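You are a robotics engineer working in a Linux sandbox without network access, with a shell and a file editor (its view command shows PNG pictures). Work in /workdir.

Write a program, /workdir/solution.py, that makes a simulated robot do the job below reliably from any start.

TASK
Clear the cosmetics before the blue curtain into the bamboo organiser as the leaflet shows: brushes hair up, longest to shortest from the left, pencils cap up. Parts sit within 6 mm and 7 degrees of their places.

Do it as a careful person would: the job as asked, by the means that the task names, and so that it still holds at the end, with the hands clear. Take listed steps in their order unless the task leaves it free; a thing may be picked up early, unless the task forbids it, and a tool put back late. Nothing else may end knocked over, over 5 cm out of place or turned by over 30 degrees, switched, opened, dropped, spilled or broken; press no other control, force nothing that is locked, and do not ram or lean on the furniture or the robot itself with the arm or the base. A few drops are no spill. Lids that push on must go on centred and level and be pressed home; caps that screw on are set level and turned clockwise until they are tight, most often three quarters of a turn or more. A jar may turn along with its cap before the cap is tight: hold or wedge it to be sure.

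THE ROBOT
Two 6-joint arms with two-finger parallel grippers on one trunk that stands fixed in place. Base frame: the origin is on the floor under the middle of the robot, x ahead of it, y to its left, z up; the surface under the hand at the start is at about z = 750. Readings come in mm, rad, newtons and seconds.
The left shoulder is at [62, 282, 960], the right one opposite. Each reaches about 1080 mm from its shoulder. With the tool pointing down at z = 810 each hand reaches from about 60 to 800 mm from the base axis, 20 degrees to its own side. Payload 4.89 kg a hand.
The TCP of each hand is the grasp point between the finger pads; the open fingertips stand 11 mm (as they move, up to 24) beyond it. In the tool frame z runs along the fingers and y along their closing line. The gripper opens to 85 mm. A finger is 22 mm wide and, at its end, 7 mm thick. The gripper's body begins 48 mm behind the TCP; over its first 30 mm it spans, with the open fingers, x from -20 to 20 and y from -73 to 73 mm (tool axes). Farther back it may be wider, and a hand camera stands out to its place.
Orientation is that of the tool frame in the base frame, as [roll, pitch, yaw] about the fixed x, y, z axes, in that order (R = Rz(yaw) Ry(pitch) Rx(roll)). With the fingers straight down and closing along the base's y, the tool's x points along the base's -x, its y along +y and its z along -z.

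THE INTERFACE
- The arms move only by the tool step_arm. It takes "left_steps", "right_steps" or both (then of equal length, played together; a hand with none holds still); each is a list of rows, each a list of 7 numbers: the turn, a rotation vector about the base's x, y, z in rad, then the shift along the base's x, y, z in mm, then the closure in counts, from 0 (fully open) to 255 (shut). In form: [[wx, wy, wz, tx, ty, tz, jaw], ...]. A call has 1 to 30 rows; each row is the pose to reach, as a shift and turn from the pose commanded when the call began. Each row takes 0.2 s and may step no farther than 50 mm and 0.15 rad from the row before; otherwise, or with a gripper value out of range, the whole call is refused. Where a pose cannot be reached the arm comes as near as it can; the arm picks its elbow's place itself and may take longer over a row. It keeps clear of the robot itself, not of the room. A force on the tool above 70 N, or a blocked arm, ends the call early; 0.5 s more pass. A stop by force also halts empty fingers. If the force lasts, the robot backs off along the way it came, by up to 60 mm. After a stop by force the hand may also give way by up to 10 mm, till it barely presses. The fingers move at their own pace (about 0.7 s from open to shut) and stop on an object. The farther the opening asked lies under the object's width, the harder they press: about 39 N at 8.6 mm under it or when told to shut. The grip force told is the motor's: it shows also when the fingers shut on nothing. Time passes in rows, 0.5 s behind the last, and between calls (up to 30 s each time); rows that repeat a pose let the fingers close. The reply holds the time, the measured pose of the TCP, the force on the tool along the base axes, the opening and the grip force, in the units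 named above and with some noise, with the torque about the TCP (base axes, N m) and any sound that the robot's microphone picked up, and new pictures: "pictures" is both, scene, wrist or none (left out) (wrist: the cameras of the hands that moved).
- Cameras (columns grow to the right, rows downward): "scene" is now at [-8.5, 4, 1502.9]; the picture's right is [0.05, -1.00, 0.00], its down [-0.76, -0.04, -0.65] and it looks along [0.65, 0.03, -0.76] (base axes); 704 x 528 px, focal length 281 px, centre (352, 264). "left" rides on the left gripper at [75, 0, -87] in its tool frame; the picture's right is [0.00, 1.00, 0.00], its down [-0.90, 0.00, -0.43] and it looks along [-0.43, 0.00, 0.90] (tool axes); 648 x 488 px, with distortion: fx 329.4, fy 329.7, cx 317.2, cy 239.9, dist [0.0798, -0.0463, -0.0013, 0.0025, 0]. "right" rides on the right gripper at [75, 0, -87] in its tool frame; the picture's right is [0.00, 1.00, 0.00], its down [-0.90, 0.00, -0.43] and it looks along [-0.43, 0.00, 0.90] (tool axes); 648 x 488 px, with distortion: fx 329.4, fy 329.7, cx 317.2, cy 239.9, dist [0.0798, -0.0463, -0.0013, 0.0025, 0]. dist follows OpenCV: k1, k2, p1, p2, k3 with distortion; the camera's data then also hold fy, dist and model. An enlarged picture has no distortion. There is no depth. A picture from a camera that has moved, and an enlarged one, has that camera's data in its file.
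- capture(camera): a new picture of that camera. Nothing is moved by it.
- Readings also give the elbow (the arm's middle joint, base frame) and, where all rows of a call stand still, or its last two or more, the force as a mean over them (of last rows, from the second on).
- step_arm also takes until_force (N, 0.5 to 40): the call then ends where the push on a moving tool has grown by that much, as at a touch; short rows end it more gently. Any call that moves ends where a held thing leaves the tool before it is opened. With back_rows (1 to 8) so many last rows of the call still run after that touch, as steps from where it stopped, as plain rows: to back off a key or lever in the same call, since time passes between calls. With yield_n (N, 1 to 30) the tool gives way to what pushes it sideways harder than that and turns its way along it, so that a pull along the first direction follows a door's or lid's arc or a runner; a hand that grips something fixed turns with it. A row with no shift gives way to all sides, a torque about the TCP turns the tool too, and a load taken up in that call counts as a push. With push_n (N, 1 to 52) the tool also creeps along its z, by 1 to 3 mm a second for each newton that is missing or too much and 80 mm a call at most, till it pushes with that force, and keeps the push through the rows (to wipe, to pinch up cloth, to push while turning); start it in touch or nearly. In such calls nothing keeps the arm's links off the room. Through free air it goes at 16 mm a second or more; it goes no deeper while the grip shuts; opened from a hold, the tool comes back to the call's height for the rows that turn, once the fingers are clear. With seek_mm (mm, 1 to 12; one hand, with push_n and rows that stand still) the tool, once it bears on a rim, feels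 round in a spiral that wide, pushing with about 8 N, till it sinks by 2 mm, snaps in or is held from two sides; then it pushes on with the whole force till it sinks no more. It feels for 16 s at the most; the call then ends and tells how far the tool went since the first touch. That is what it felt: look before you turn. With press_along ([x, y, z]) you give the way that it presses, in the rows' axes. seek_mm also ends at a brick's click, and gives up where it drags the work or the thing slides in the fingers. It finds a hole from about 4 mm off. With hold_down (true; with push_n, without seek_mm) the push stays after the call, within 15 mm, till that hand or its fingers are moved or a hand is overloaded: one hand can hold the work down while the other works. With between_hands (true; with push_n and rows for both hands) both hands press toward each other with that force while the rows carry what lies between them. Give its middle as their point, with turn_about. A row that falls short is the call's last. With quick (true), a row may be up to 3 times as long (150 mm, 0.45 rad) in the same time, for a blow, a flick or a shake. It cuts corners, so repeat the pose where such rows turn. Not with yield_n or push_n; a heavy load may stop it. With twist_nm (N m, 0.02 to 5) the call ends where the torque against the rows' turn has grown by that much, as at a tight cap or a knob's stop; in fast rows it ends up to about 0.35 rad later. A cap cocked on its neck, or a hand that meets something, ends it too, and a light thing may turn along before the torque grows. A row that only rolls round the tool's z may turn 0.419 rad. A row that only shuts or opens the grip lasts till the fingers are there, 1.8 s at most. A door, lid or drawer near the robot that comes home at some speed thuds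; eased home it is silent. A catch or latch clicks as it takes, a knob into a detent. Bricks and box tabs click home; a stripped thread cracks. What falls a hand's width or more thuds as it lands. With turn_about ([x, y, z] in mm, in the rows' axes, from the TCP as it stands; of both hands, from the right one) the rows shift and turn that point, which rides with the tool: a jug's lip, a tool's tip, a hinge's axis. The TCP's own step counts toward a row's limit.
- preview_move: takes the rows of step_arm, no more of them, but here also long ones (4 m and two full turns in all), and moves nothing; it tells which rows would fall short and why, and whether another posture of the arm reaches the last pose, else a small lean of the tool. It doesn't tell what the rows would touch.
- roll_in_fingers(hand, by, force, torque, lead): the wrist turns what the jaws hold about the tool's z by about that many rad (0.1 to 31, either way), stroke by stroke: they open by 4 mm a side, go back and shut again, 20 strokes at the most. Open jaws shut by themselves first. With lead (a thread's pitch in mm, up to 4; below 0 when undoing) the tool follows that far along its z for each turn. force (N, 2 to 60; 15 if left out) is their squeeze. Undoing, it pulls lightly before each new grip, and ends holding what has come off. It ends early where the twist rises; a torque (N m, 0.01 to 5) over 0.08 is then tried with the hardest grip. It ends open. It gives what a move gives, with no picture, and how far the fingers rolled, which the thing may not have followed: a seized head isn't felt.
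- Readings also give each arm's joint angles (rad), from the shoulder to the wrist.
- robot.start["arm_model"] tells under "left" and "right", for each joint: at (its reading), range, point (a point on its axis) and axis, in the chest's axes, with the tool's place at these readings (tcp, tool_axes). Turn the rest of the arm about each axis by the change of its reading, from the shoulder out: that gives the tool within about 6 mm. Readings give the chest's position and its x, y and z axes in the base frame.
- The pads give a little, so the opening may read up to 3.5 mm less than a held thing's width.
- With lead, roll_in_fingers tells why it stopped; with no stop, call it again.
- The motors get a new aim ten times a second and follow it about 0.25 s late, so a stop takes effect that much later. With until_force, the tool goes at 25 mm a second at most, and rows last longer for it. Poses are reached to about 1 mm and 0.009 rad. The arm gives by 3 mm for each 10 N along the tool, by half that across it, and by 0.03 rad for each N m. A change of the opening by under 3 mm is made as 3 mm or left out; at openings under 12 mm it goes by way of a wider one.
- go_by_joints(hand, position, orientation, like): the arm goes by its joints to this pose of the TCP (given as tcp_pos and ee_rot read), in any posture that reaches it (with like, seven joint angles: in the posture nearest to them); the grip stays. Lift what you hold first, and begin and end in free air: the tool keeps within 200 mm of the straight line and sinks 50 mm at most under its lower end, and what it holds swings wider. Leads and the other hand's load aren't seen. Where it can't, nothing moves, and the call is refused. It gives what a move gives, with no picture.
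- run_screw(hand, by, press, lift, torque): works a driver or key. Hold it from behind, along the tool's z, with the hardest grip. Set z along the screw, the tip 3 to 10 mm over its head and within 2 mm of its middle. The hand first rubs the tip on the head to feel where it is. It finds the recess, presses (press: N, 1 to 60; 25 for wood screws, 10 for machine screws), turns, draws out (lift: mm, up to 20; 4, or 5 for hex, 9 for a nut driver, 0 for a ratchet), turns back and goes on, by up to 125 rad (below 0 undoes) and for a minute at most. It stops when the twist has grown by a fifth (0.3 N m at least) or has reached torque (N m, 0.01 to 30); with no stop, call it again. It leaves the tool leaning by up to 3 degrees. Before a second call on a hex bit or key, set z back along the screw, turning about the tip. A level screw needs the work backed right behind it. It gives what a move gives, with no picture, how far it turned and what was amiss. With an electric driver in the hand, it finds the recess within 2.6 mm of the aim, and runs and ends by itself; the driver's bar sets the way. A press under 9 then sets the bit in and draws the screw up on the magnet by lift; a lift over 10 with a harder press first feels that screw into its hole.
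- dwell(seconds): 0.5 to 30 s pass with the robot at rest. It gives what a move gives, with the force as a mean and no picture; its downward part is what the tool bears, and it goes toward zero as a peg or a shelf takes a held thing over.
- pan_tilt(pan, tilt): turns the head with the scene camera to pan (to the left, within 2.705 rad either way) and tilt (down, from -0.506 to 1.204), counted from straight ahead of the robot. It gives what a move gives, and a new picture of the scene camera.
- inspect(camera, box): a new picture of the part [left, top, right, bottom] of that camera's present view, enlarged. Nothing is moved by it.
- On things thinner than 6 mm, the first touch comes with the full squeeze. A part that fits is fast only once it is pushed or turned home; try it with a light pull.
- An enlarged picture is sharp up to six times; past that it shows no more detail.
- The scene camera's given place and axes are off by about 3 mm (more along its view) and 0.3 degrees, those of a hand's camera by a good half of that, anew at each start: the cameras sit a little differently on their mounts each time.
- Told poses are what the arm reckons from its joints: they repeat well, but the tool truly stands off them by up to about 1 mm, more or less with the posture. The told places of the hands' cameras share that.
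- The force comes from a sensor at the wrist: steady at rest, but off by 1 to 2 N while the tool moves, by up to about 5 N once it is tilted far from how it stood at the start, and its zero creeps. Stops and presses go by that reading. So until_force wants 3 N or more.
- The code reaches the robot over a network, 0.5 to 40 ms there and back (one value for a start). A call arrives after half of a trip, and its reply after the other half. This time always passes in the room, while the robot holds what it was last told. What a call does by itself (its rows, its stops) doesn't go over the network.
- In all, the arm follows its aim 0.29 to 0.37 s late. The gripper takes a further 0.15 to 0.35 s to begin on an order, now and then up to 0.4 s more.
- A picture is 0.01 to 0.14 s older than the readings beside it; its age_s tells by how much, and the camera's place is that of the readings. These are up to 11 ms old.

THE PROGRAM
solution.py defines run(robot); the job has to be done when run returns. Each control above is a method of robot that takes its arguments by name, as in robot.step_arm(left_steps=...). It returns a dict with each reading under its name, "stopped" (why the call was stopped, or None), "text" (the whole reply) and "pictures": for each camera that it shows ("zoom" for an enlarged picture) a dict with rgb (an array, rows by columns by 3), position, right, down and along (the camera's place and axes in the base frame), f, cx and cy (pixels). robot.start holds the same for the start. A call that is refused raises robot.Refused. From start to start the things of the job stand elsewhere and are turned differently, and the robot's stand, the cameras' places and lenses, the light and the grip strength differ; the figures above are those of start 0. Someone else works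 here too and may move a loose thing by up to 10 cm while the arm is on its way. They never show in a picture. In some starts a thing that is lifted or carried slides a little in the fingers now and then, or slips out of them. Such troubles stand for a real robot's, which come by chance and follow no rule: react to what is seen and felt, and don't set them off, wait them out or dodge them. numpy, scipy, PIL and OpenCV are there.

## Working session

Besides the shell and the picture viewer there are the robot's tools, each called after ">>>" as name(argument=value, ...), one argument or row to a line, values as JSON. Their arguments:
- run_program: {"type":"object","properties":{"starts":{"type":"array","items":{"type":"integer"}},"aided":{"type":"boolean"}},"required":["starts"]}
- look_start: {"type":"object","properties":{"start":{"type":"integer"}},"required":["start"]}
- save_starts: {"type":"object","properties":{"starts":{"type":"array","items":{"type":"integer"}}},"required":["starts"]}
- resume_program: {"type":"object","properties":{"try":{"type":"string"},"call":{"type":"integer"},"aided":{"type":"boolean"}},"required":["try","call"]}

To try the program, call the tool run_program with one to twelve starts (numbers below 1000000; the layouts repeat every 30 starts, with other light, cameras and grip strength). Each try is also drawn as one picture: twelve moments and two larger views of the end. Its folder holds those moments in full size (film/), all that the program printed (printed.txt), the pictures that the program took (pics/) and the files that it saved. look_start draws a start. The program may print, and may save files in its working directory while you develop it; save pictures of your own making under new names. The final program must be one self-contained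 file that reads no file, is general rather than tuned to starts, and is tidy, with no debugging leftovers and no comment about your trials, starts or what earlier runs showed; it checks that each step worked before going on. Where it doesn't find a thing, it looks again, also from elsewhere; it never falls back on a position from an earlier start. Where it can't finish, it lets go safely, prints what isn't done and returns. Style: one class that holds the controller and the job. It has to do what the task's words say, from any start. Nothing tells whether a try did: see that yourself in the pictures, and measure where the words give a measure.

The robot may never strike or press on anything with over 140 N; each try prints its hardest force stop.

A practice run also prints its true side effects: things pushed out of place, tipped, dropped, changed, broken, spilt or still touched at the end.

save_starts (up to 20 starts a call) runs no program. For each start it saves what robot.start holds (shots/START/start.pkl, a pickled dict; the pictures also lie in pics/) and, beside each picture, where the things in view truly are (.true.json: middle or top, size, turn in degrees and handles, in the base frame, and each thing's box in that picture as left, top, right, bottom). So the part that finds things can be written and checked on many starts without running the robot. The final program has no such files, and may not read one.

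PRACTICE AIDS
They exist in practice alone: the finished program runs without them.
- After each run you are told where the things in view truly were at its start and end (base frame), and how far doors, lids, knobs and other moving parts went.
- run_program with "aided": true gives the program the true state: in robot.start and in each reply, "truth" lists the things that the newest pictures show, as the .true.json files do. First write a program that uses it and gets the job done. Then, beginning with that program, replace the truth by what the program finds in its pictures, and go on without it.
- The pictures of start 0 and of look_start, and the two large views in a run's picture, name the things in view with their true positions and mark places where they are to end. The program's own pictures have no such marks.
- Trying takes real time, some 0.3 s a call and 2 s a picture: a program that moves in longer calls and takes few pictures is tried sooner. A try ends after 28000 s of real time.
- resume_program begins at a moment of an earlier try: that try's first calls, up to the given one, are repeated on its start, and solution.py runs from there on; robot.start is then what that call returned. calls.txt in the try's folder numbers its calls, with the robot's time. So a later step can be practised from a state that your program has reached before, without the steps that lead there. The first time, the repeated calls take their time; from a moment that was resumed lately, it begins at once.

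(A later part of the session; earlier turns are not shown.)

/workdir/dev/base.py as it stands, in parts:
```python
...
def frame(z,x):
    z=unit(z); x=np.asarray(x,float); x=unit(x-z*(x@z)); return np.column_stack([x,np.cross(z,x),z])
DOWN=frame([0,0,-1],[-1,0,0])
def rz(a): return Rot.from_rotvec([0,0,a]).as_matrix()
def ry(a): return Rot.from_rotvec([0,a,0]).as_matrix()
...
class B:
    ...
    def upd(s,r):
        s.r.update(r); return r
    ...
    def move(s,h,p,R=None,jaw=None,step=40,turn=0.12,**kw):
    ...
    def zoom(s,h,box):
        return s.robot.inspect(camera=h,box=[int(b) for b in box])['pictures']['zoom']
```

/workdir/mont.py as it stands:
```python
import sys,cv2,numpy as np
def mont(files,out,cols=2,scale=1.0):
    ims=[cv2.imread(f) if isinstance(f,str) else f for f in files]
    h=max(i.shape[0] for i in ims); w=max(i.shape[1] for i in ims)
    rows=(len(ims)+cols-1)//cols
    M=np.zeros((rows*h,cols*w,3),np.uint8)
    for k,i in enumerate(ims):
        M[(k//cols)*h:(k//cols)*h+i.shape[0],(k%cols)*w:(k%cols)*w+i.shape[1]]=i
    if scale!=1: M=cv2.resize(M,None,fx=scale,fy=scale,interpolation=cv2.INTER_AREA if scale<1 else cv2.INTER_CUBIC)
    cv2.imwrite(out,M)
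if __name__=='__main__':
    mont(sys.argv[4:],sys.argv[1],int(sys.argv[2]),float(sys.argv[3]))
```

```bash
cd /workdir; p=runs/006_start1/pics; ls $p/*.png | xargs -n1 basename | tr '\n' ' '; head -c 1500 runs/006_start1/printed.txt;  python3 mont.py pics/a.png 2 1 $p/001_left.png $p/00[2-5]_zoom.png $p/006_left.png
```

```text
000_left.png 000_right.png 000_scene.png 001_left.png 002_zoom.png 003_zoom.png 004_zoom.png 005_zoom.png 006_left.png 006_scene.png 007_zoom.png 008_zoom.png 009_left.png 009_scene.png 011_left.png 013_zoom.png 014_zoom.png 015_zoom.png 016_left.png 017_zoom.png 018_zoom.png 019_zoom.png 022_right.png 023_zoom.png 024_right.png 026_zoom.png 027_right.png 028_zoom.png [{'name': 'bamboo organiser', 'centre': [662.0, 315.0, 783.0], 'size': [340.0, 200.0, 66.0], 'yaw': -90.0, 'tilt': 0, 'foot_top_z': [750.0, 816.0]}, {'name': 'face cream jar', 'centre': [799.0, -134.0, 770.0], 'size': [70.0, 70.0, 41.0], 'yaw': -60.0, 'tilt': 0, 'foot_top_z': [750.0, 791.0]}, {'name': 'cleansing balm jar', 'centre': [574.0, -22.0, 767.0], 'size': [64.0, 64.0, 35.0], 'yaw': -168.0, 'tilt': 0, 'foot_top_z': [750.0, 785.0]}, {'name': 'face powder jar', 'centre': [776.0, -266.0, 769.0], 'size': [62.0, 62.0, 39.0], 'yaw': -100.0, 'tilt': 0, 'foot_top_z': [750.0, 789.0]}, {'name': 'foundation bottle', 'centre': [792.0, -68.0, 777.0], 'size': [34.0, 34.0, 54.0], 'yaw': -84.0, 'tilt': 0, 'foot_top_z': [750.0, 804.0]}, {'name': 'toner bottle', 'centre': [839.0, -497.0, 827.0], 'size': [49.0, 49.0, 154.0], 'yaw': 159.0, 'tilt': 0, 'foot_top_z': [750.0, 904.0]}, {'name': 'lotion pump bottle', 'centre': [693.0, -409.0, 822.0], 'size': [50.0, 50.0, 144.0], 'yaw': -4.0, 'tilt': 0, 'foot_top_z': [750.0, 894.0]}, {'name': 'lip balm', 'centre': [822.0, 112.0, 757.0], 'size': [14.0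, 12.0, 73.0], 'yaw': -147.0, 'tilt': 90, 'foot_top_z': [750.0, 764.0]}, {'name': 'eyeliner pen', 'centre': [677.0, -213.0, 754.0], 'size': [8.0, 8.0, 99.0], 'yaw': -47.0, 'tilt': 90, 'foot_top_z': [750.0, 758.0]}, {'name': 'eyebrow pencil', 'centre': [732.0, 112.0, 755.0], 'size': [10.0, 10.0, 78.0], 'yaw': 58.0, 'tilt': 90, 'foot_top_z': [750.0, 760.0]}, {'name': 'lip liner', 'centre': [671.0, -60.
```

View /workdir/pics/a.png

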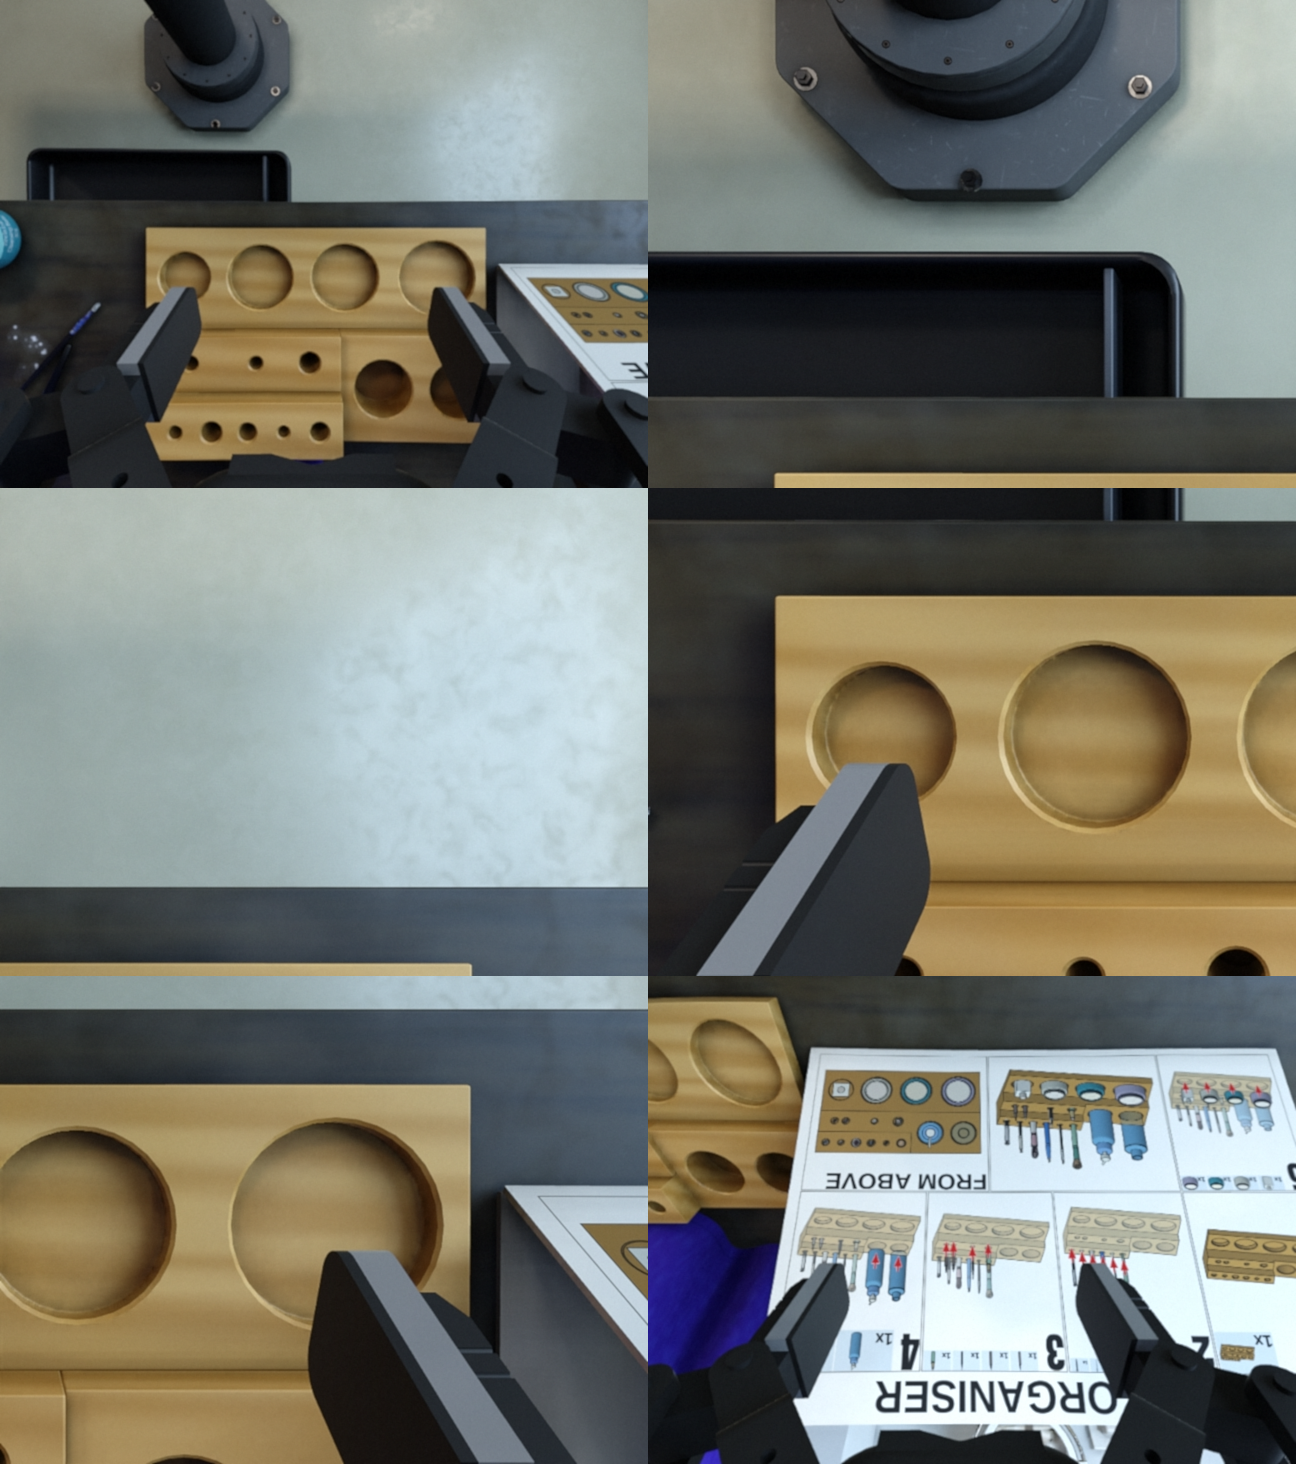

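```bash
cd /workdir; p=runs/006_start1/pics; python3 mont.py pics/a.png 2 1 $p/011_left.png $p/015_zoom.png $p/016_left.png $p/019_zoom.png $p/023_zoom.png $p/028_zoom.png; python3 -c "
import cv2
a=cv2.imread('$p/008_zoom.png')[::-1,::-1]; b=cv2.imread('$p/009_left.png')[::-1,::-1]; c=cv2.imread('$p/009_scene.png'); d=cv2.imread('$p/007_zoom.png')[::-1,::-1]
from mont import mont
mont([a,b,c,d],'pics/b.png')"
```

```text
(no output)
```

View /workdir/pics/a.png

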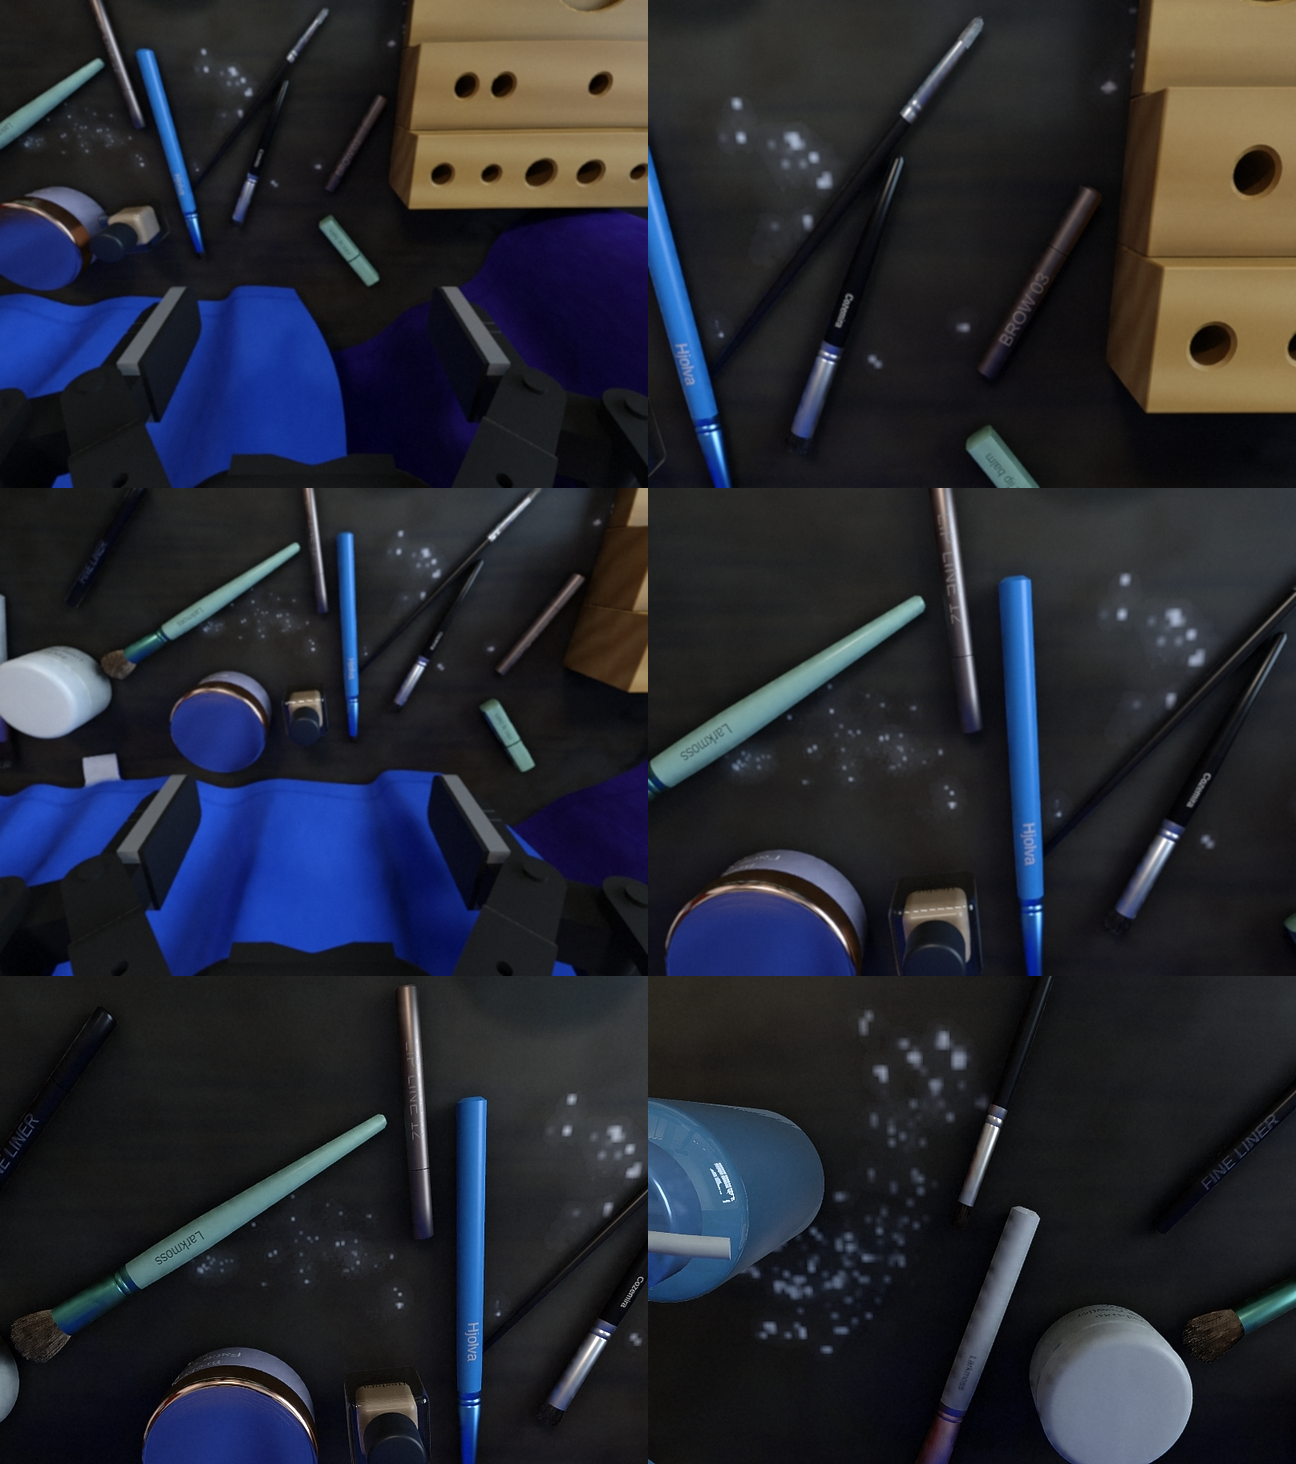

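View /workdir/pics/b.png

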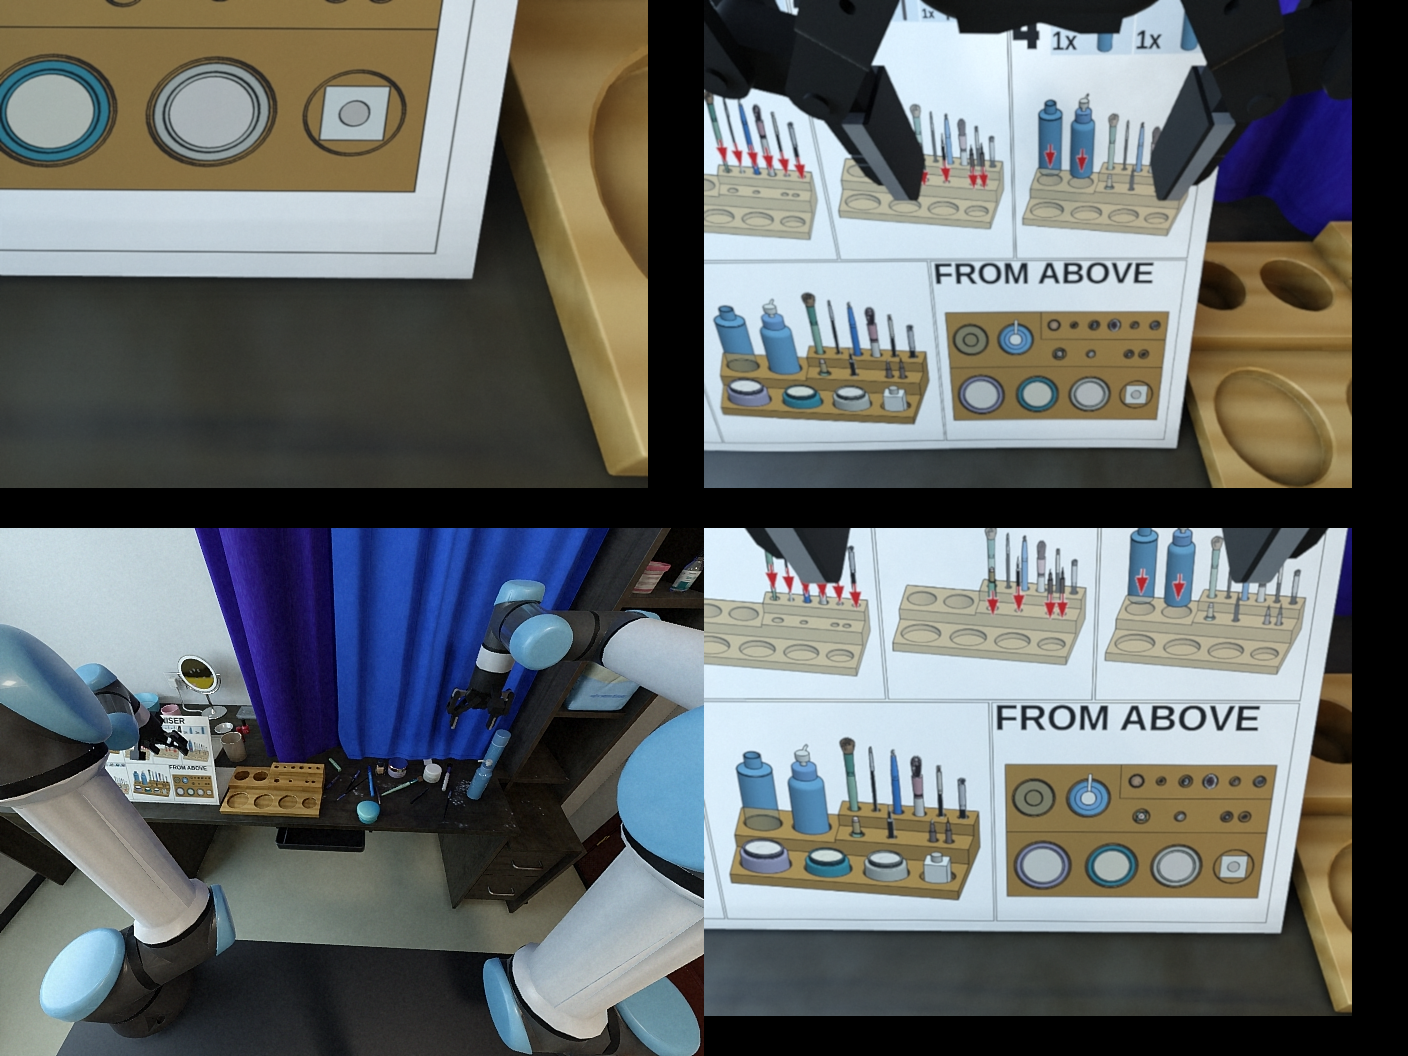

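```bash
cd /workdir; cat dev/base.py > solution.py; cat >> solution.py <<'E'
def run(robot):
    b=B(robot)
    R=ry(-0.3)@DOWN
    b.move('left',[600,640,1020],R)
    b.move('left',[640,600,960],R)
    for box in ([200,55,330,153],[280,55,410,153],[160,95,268,176],[240,95,348,176],[420,50,560,155],[420,90,528,171],[510,50,640,148]):
        b.zoom('left',box)
    b.move('left',[700,690,1010],R,pictures='wrist')
    for box in ([160,130,290,228],[260,130,390,228],[360,130,490,228],[160,200,290,298],[260,200,390,298],[360,200,490,298]):
        b.zoom('left',box)
    b.move('left',[640,300,1020],DOWN)
    R=ry(0.44)@DOWN
    for x,y in ((700,240),(700,390),(620,240),(620,390)):
        b.move('left',[x,y,940],R,pictures='wrist')
        b.zoom('left',[140,30,500,300])
E
```

```text
(no output)
```

>>> run_program(
  starts=[1],
)

```text
start 1: the program ran to its end; ended at 15 s after 25 calls; force stops 0; side effects: none; picture: runs/007_start1/film.png
truly, at the start (base frame, mm): bamboo organiser middle [662.0, 315.0, 783.0], turned -90.0 degrees; face cream jar middle [799.0, -134.0, 770.0], turned -60.0 degrees; cleansing balm jar middle [574.0, -22.0, 767.0], turned -168.0 degrees; face powder jar middle [776.0, -266.0, 769.0], turned -100.0 degrees; foundation bottle middle [792.0, -68.0, 777.0], turned -84.0 degrees; toner bottle middle [839.0, -497.0, 827.0], turned 159.0 degrees; lotion pump bottle middle [693.0, -409.0, 822.0], turned -4.0 degrees; lip balm middle [822.0, 112.0, 757.0], turned -147.0 degrees; eyeliner pen middle [677.0, -213.0, 754.0], turned -47.0 degrees; eyebrow pencil middle [732.0, 112.0, 755.0], turned 58.0 degrees; lip liner middle [671.0, -60.0, 754.0], turned -173.0 degrees; powder brush middle [718.0, -151.0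, 757.0], turned 120.0 degrees; eyeliner brush middle [704.0, 33.0, 753.0], turned -37.0 degrees; eyebrow brush middle [749.0, -31.0, 756.0], turned -85.0 degrees; blush brush middle [781.0, -329.0, 757.0], turned 160.0 degrees; lip brush middle [644.0, -305.0, 753.0], turned 160.0 degrees
truly, at the end (base frame, mm): bamboo organiser middle [662.0, 315.0, 783.0], turned -90.0 degrees; face cream jar middle [799.0, -134.0, 770.0], turned -60.0 degrees; cleansing balm jar middle [574.0, -22.0, 767.0], turned -168.0 degrees; face powder jar middle [776.0, -266.0, 769.0], turned -100.0 degrees; foundation bottle middle [792.0, -68.0, 777.0], turned -84.0 degrees; toner bottle middle [839.0, -497.0, 827.0], turned 159.0 degrees; lotion pump bottle middle [693.0, -409.0, 822.0], turned -4.0 degrees; lip balm middle [822.0, 112.0, 757.0], turned -147.0 degrees; eyeliner pen middle [677.0, -213.0, 754.0], turned -47.0 degrees; eyebrow pencil middle [732.0, 112.0, 755.0], turned 58.0 degrees; lip liner middle [671.0, -60.0, 754.0], turned -173.0 degrees; powder brush middle [718.0, -151.0, 757.0], turned 120.0 degrees; eyeliner brush middle [704.0, 33.0, 753.0], turned -37.0 degrees; eyebrow brush middle [749.0, -31.0, 756.0], turned -85.0 degrees; blush brush middle [781.0, -329.0, 757.0], turned 160.0 degrees; lip brush middle [644.0, -305.0, 753.0], turned 160.0 degrees
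left move [ 600  640 1020] err [-0.7  0.5  0. ] [-0.0053  0.002  -0.0052] None t 3.0 [-0.7   0.1   0.    1.87  2.2   1.37 -0.69]
left move [640 600 960] err [ 0.4 -0.8  0. ] [ 0.0073 -0.002   0.0058] None t 4.2 [-0.59  0.22  0.    1.91  2.39  1.41 -0.56]
left move [ 700  690 1010] err [0.1 0.9 0.2] [-0.0034  0.     -0.0047] None t 5.6 [-0.66  0.37  0.    1.57  2.17  1.39 -0.64]
left move [ 640  300 1020] err [-0.3 -0.9  0.2] [ 0.0016 -0.002   0.0056] None t 8.4 [-0.02  0.24  0.    1.62  1.86  1.57 -0.02]
left move [700 240 940] err [ 0.2  0.2 -0.6] [ 0.0014  0.005  -0.0013] None t 10.0 [0.06 0.72 0.   1.06 1.33 1.55 0.06]
left move [700 390 940] err [-0.4  0.2  0.1] [-0.0033 -0.003   0.0021] None t 11.4 [-0.14  0.66  0.    1.16  1.38  1.63 -0.13]
left move [620 240 940] err [0.6 0.1 0.7] [ 0.0014 -0.006  -0.0001] None t 13.1 [0.07 0.52 0.   1.38 1.46 1.54 0.06]
left move [620 390 940] err [ 0.2 -1.1 -0.8] [ 0.0014  0.005  -0.0003] None t 15.3 [-0.16  0.48  0.    1.46  1.49  1.64 -0.14]
```

```bash
cd /workdir; p=runs/007_start1/pics; ls $p/*.png | xargs -n1 basename | tr '\n' ' '; python3 -c "
import cv2,glob
from mont import mont
f=sorted(glob.glob('$p/*zoom.png'))
mont([cv2.imread(x)[::-1,::-1] for x in f[:6]],'pics/a.png')
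mont([cv2.imread(x)[::-1,::-1] for x in f[7:13]],'pics/b.png')"
```

```text
000_left.png 000_right.png 000_scene.png 003_zoom.png 004_zoom.png 005_zoom.png 006_zoom.png 007_zoom.png 008_zoom.png 009_zoom.png 010_left.png 012_zoom.png 013_zoom.png 014_zoom.png 015_zoom.png 016_zoom.png 017_zoom.png 019_left.png 020_zoom.png 021_left.png 023_zoom.png 024_left.png 025_zoom.png 026_left.png 027_zoom.png 
```

View /workdir/pics/a.png

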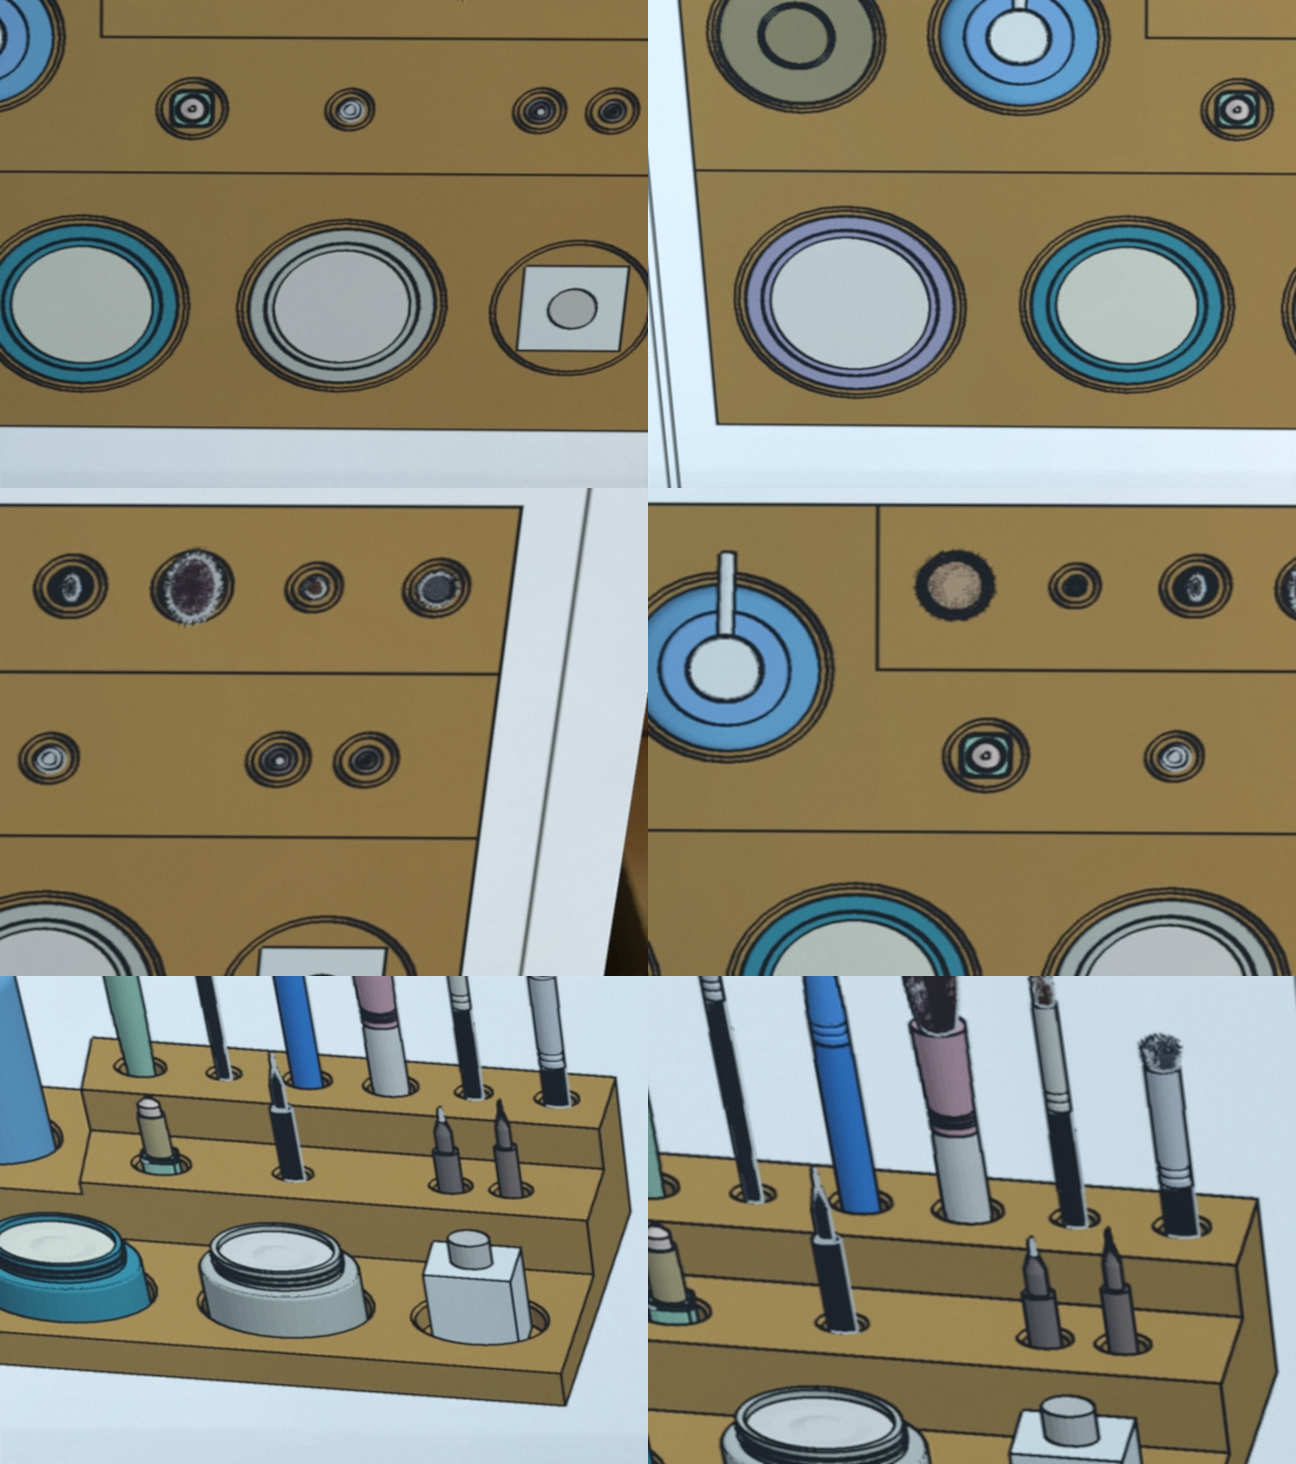

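View /workdir/pics/b.png

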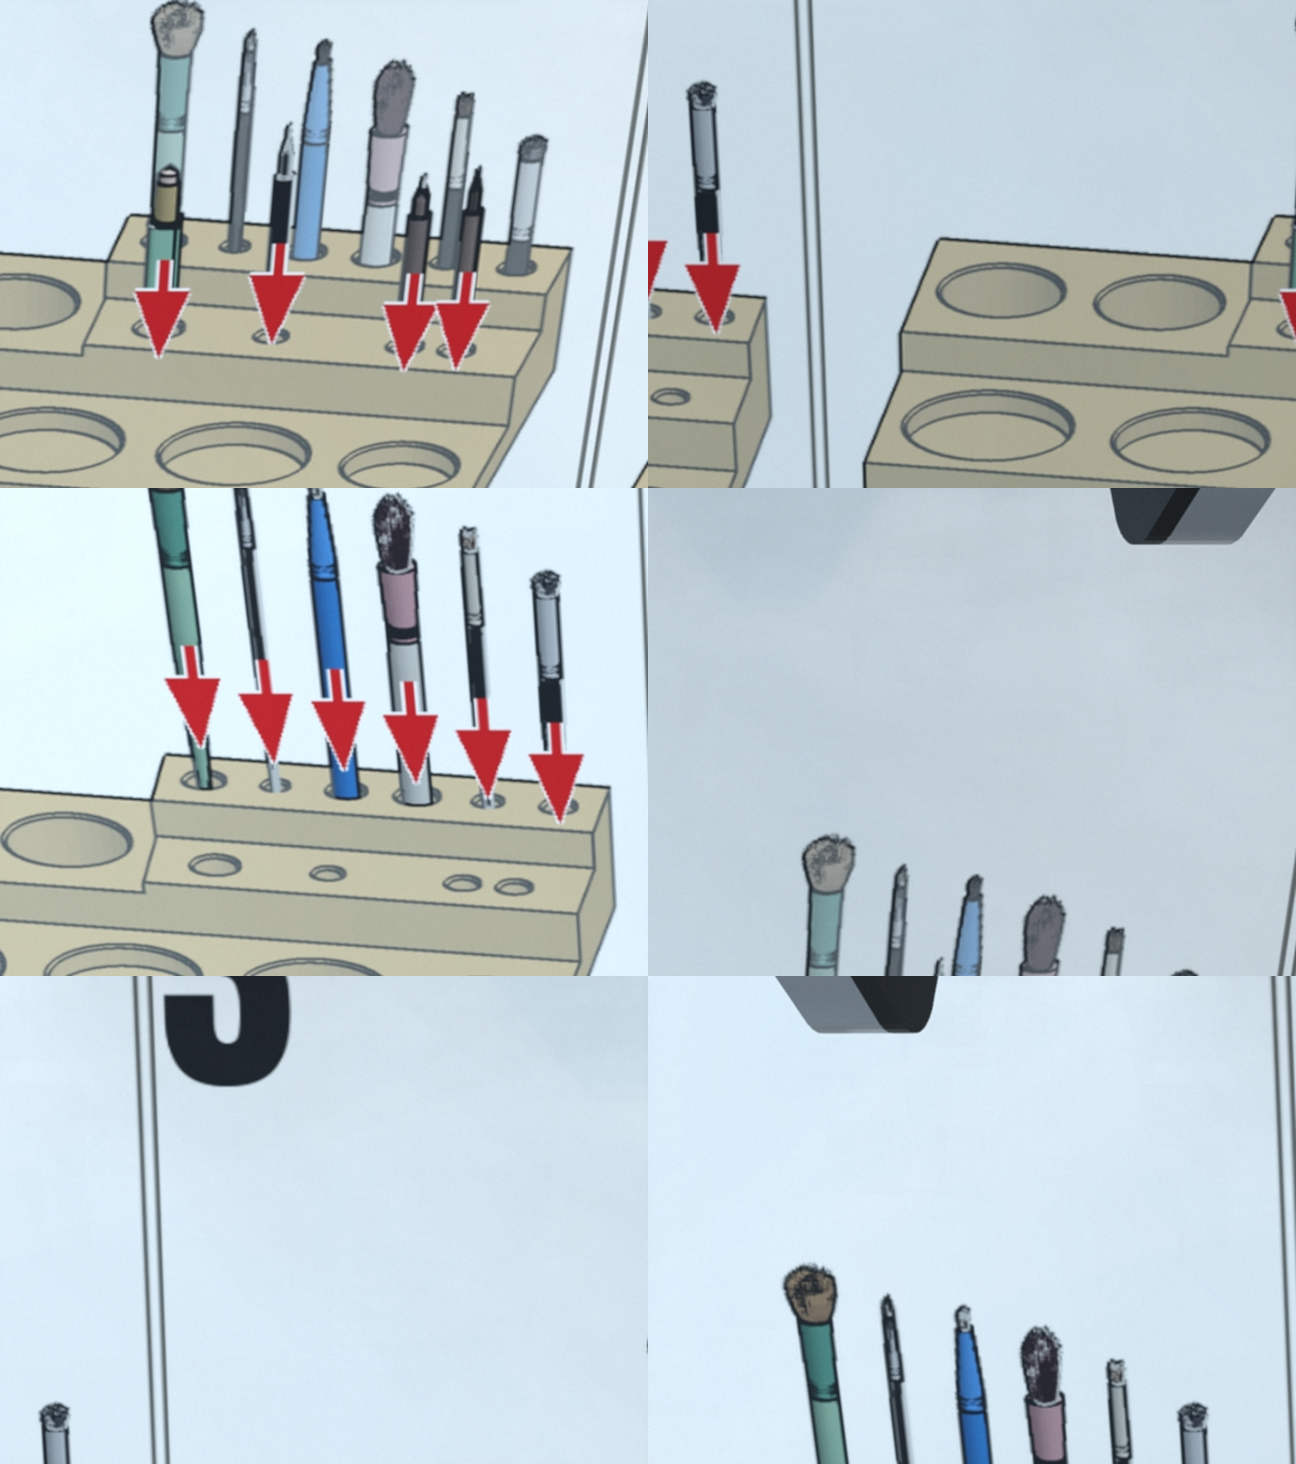

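```bash
cd /workdir; python3 -c "import torch" ; python3 -c "import sklearn"; python3 -c "import matplotlib"; python3 -c "import mujoco"; cat > dev/pv.py <<'E'
import numpy as np, cv2, json, glob
def load(f):
    p=json.load(open(f.replace('.png','.json')))
    for k in ('position','right','down','along'): p[k]=np.array(p[k],float)
    p['rgb']=cv2.imread(f)[:,:,::-1].copy(); return p
def proj(p,P):
    d=np.asarray(P,float)-p['position']
    z=d@p['along']; x=d@p['right']/z; y=d@p['down']/z
    if p.get('dist') is not None:
        k1,k2,p1,p2,k3=p['dist']; r=np.minimum(x*x+y*y,2.0); g=1+k1*r+k2*r*r+k3*r**3
        x,y=x*g+2*p1*x*y+p2*(r+2*x*x),y*g+p1*(r+2*y*y)+2*p2*x*y
    return np.stack([x*p['f']+p['cx'],y*p.get('fy',p['f'])+p['cy']],-1)
def ray(p,uv):
    uv=np.asarray(uv,float).reshape(-1,1,2)
    K=np.array([[p['f'],0,p['cx']],[0,p.get('fy',p['f']),p['cy']],[0,0,1]])
    n=cv2.undistortPoints(uv,K,np.array(p.get('dist') if p.get('dist') is not None else [0,0,0,0,0],float)).reshape(-1,2)
    return n[:,:1]*p['right']+n[:,1:]*p['down']+p['along']
def onz(p,uv,z):
    r=ray(p,uv); return p['position']+r*((z-p['position'][2])/r[:,2:3])
def tri(ps,uvs):
    A=np.zeros((3,3));b=np.zeros(3)
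    for p,uv in zip(ps,uvs):
        r=ray(p,uv)[0]; r/=np.linalg.norm(r); M=np.eye(3)-np.outer(r,r); A+=M; b+=M@p['position']
    return np.linalg.solve(A,b)
def ortho(p,x0,x1,y0,y1,z,res):
    xs=np.arange(x1,x0,-res); ys=np.arange(y1,y0,-res)
    X,Y=np.meshgrid(xs,ys,indexing='ij'); uv=proj(p,np.stack([X,Y,np.full_like(X,z,dtype=float)],-1)).astype(np.float32)
    return cv2.remap(p['rgb'],uv[...,0],uv[...,1],cv2.INTER_LINEAR)
def grid(im,x1,y1,res,step,ox=0,oy=0):
    im=im.copy()
    for x in range(-1000,1500,step):
        r=int(round((x1-x-ox)/res))
        if 0<=r<im.shape[0]: im[r,::3]=(0,255,255); cv2.putText(im,str(x),(2,r-2),0,.4,(0,255,255))
    for y in range(-1500,1500,step):
        c=int(round((y1-y-oy)/res))
        if 0<=c<im.shape[1]: im[::3,c]=(0,255,255); cv2.putText(im,str(y),(c+2,12),0,.4,(0,255,255))
    return im
def gam(im,g=0.6): return (255*(im/255.)**g).astype(np.uint8)
E
cat > dev/t1.py <<'E'
import sys; sys.path+=['.','dev']
from pv import *; from mont import mont
ox,oy=662,315
ims=[]
for f in ('runs/006_start1/pics/000_scene.png','runs/006_start1/pics/009_scene.png'):
    p=load(f)
    im=gam(ortho(p,ox-200,ox+350,oy-1000,oy+500,750,1.0))[:,:,::-1]
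    ims.append(grid(im,ox+350,oy+500,1.0,50,ox,oy))
mont(ims[1:],'pics/a.png',1)
ims=[]
for f in ('011_left','016_left','024_right','027_right'):
    p=load(f'runs/006_start1/pics/{f}.png'); y=p['position'][1]
    im=gam(ortho(p,ox,ox+300,y-300,y+300,750,.8))[:,:,::-1]
    ims.append(grid(im,ox+300,y+300,.8,50,ox,oy))
mont(ims,'pics/b.png',2)
E
python3 dev/t1.py
```

```text
Traceback (most recent call last):
  File "<string>", line 1, in <module>
    import torch
ModuleNotFoundError: No module named 'torch'
Traceback (most recent call last):
  File "<string>", line 1, in <module>
    import sklearn
ModuleNotFoundError: No module named 'sklearn'
Traceback (most recent call last):
  File "<string>", line 1, in <module>
    import matplotlib
ModuleNotFoundError: No module named 'matplotlib'
```

View /workdir/pics/a.png

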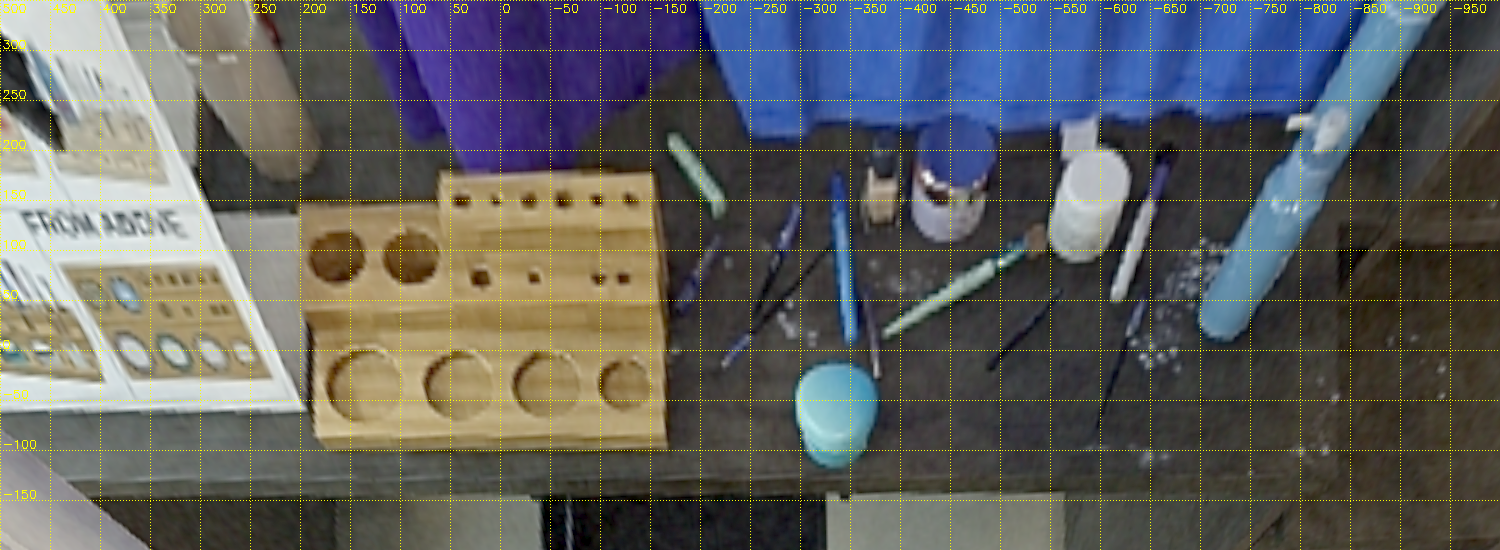

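View /workdir/pics/b.png

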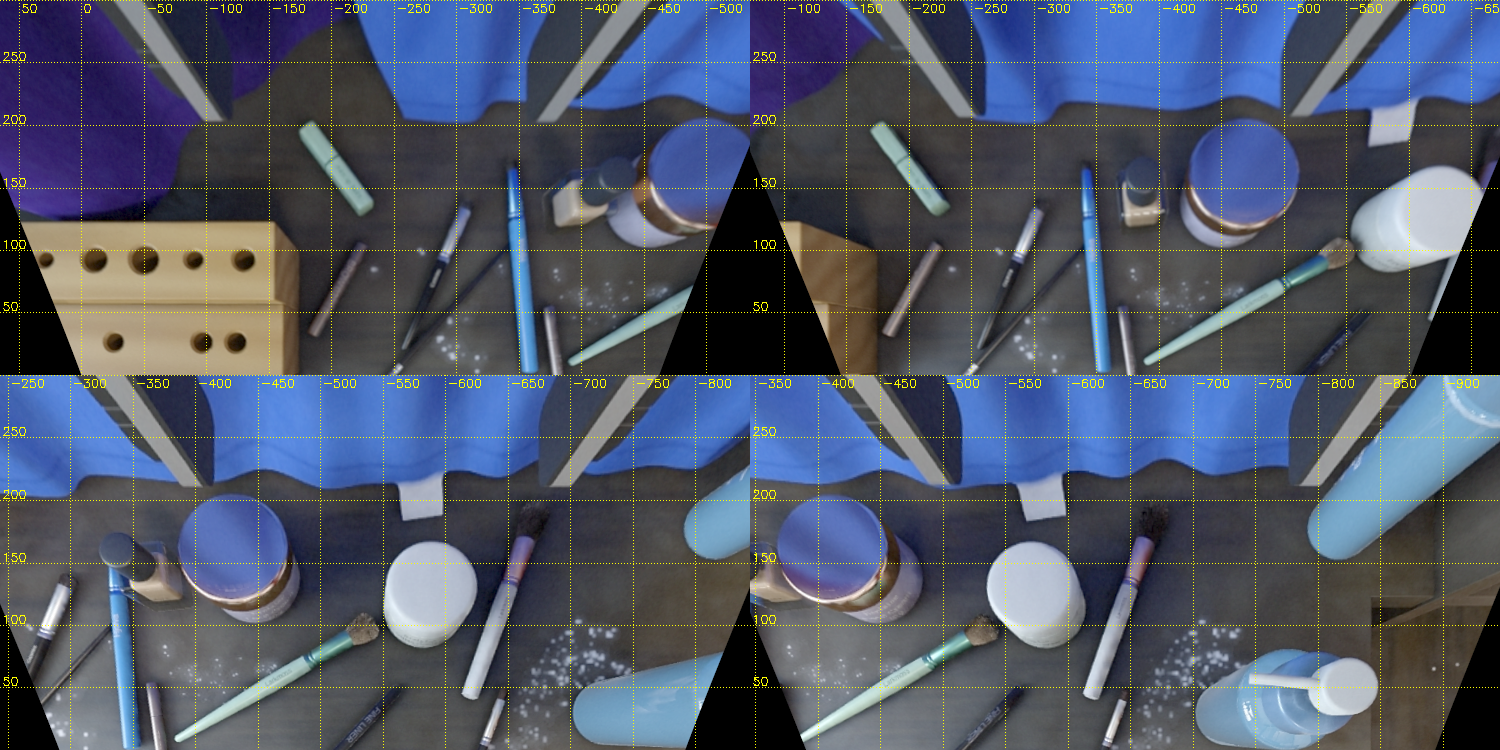

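```bash
cd /workdir; cat dev/base.py > solution.py; cat >> solution.py <<'E'
import time
def run(robot):
    b=B(robot)
    b.move('right',[600,-276,1100])
    b.move('left',[560,200,1000],DOWN)
    # right camera looks along +y at the left hand
    R=frame([0,np.cos(.44),-np.sin(.44)],[0,0,-1])
    b.move('right',[560,-150,1140],R,pictures='both')
    b.zoom('right',[162,100,486,344])
    b.move('left',[560,200,1000],DOWN,jaw=215); b.move('left',[560,200,1000],DOWN)
    b.zoom('right',[162,100,486,344])
    b.move('left',[560,200,1000],rz(1.5708)@DOWN,pictures='wrist')
    b.zoom('right',[162,100,486,344]); b.zoom('right',[270,230,378,311])
    b.move('left',[560,200,1000],rz(1.5708)@DOWN,jaw=0);b.move('left',[560,200,1000],rz(1.5708)@DOWN)
    b.zoom('right',[162,100,486,344])
    b.move('left',[560,200,1000],rz(1.5708)@DOWN,jaw=100);b.move('left',[560,200,1000],rz(1.5708)@DOWN)
    b.zoom('right',[162,100,486,344])
    for j in (0,50,100,150,180,200,210,220,230,240,255):
        r=robot.step_arm(left_steps=[[0,0,0,0,0,0,j]]); print(j,r['left_grip_width'],r['left_grip_force'],r['t'])
    b.upd(r)
    b.move('left',[450,450,1050],DOWN,jaw=0)
    b.move('right',[780,-100,1050],R,pictures='wrist')
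    b.move('right',[700,-100,1000],R,pictures='wrist')
    b.move('right',[560,-300,1100],DOWN)
    R=frame([0,-np.cos(.44),-np.sin(.44)],[0,0,-1])
    b.move('left',[560,150,1100],R)
    b.move('left',[780,-50,1050],R,pictures='wrist')
    b.move('left',[650,-100,1050],R,pictures='wrist')
E
```

```text
(no output)
```

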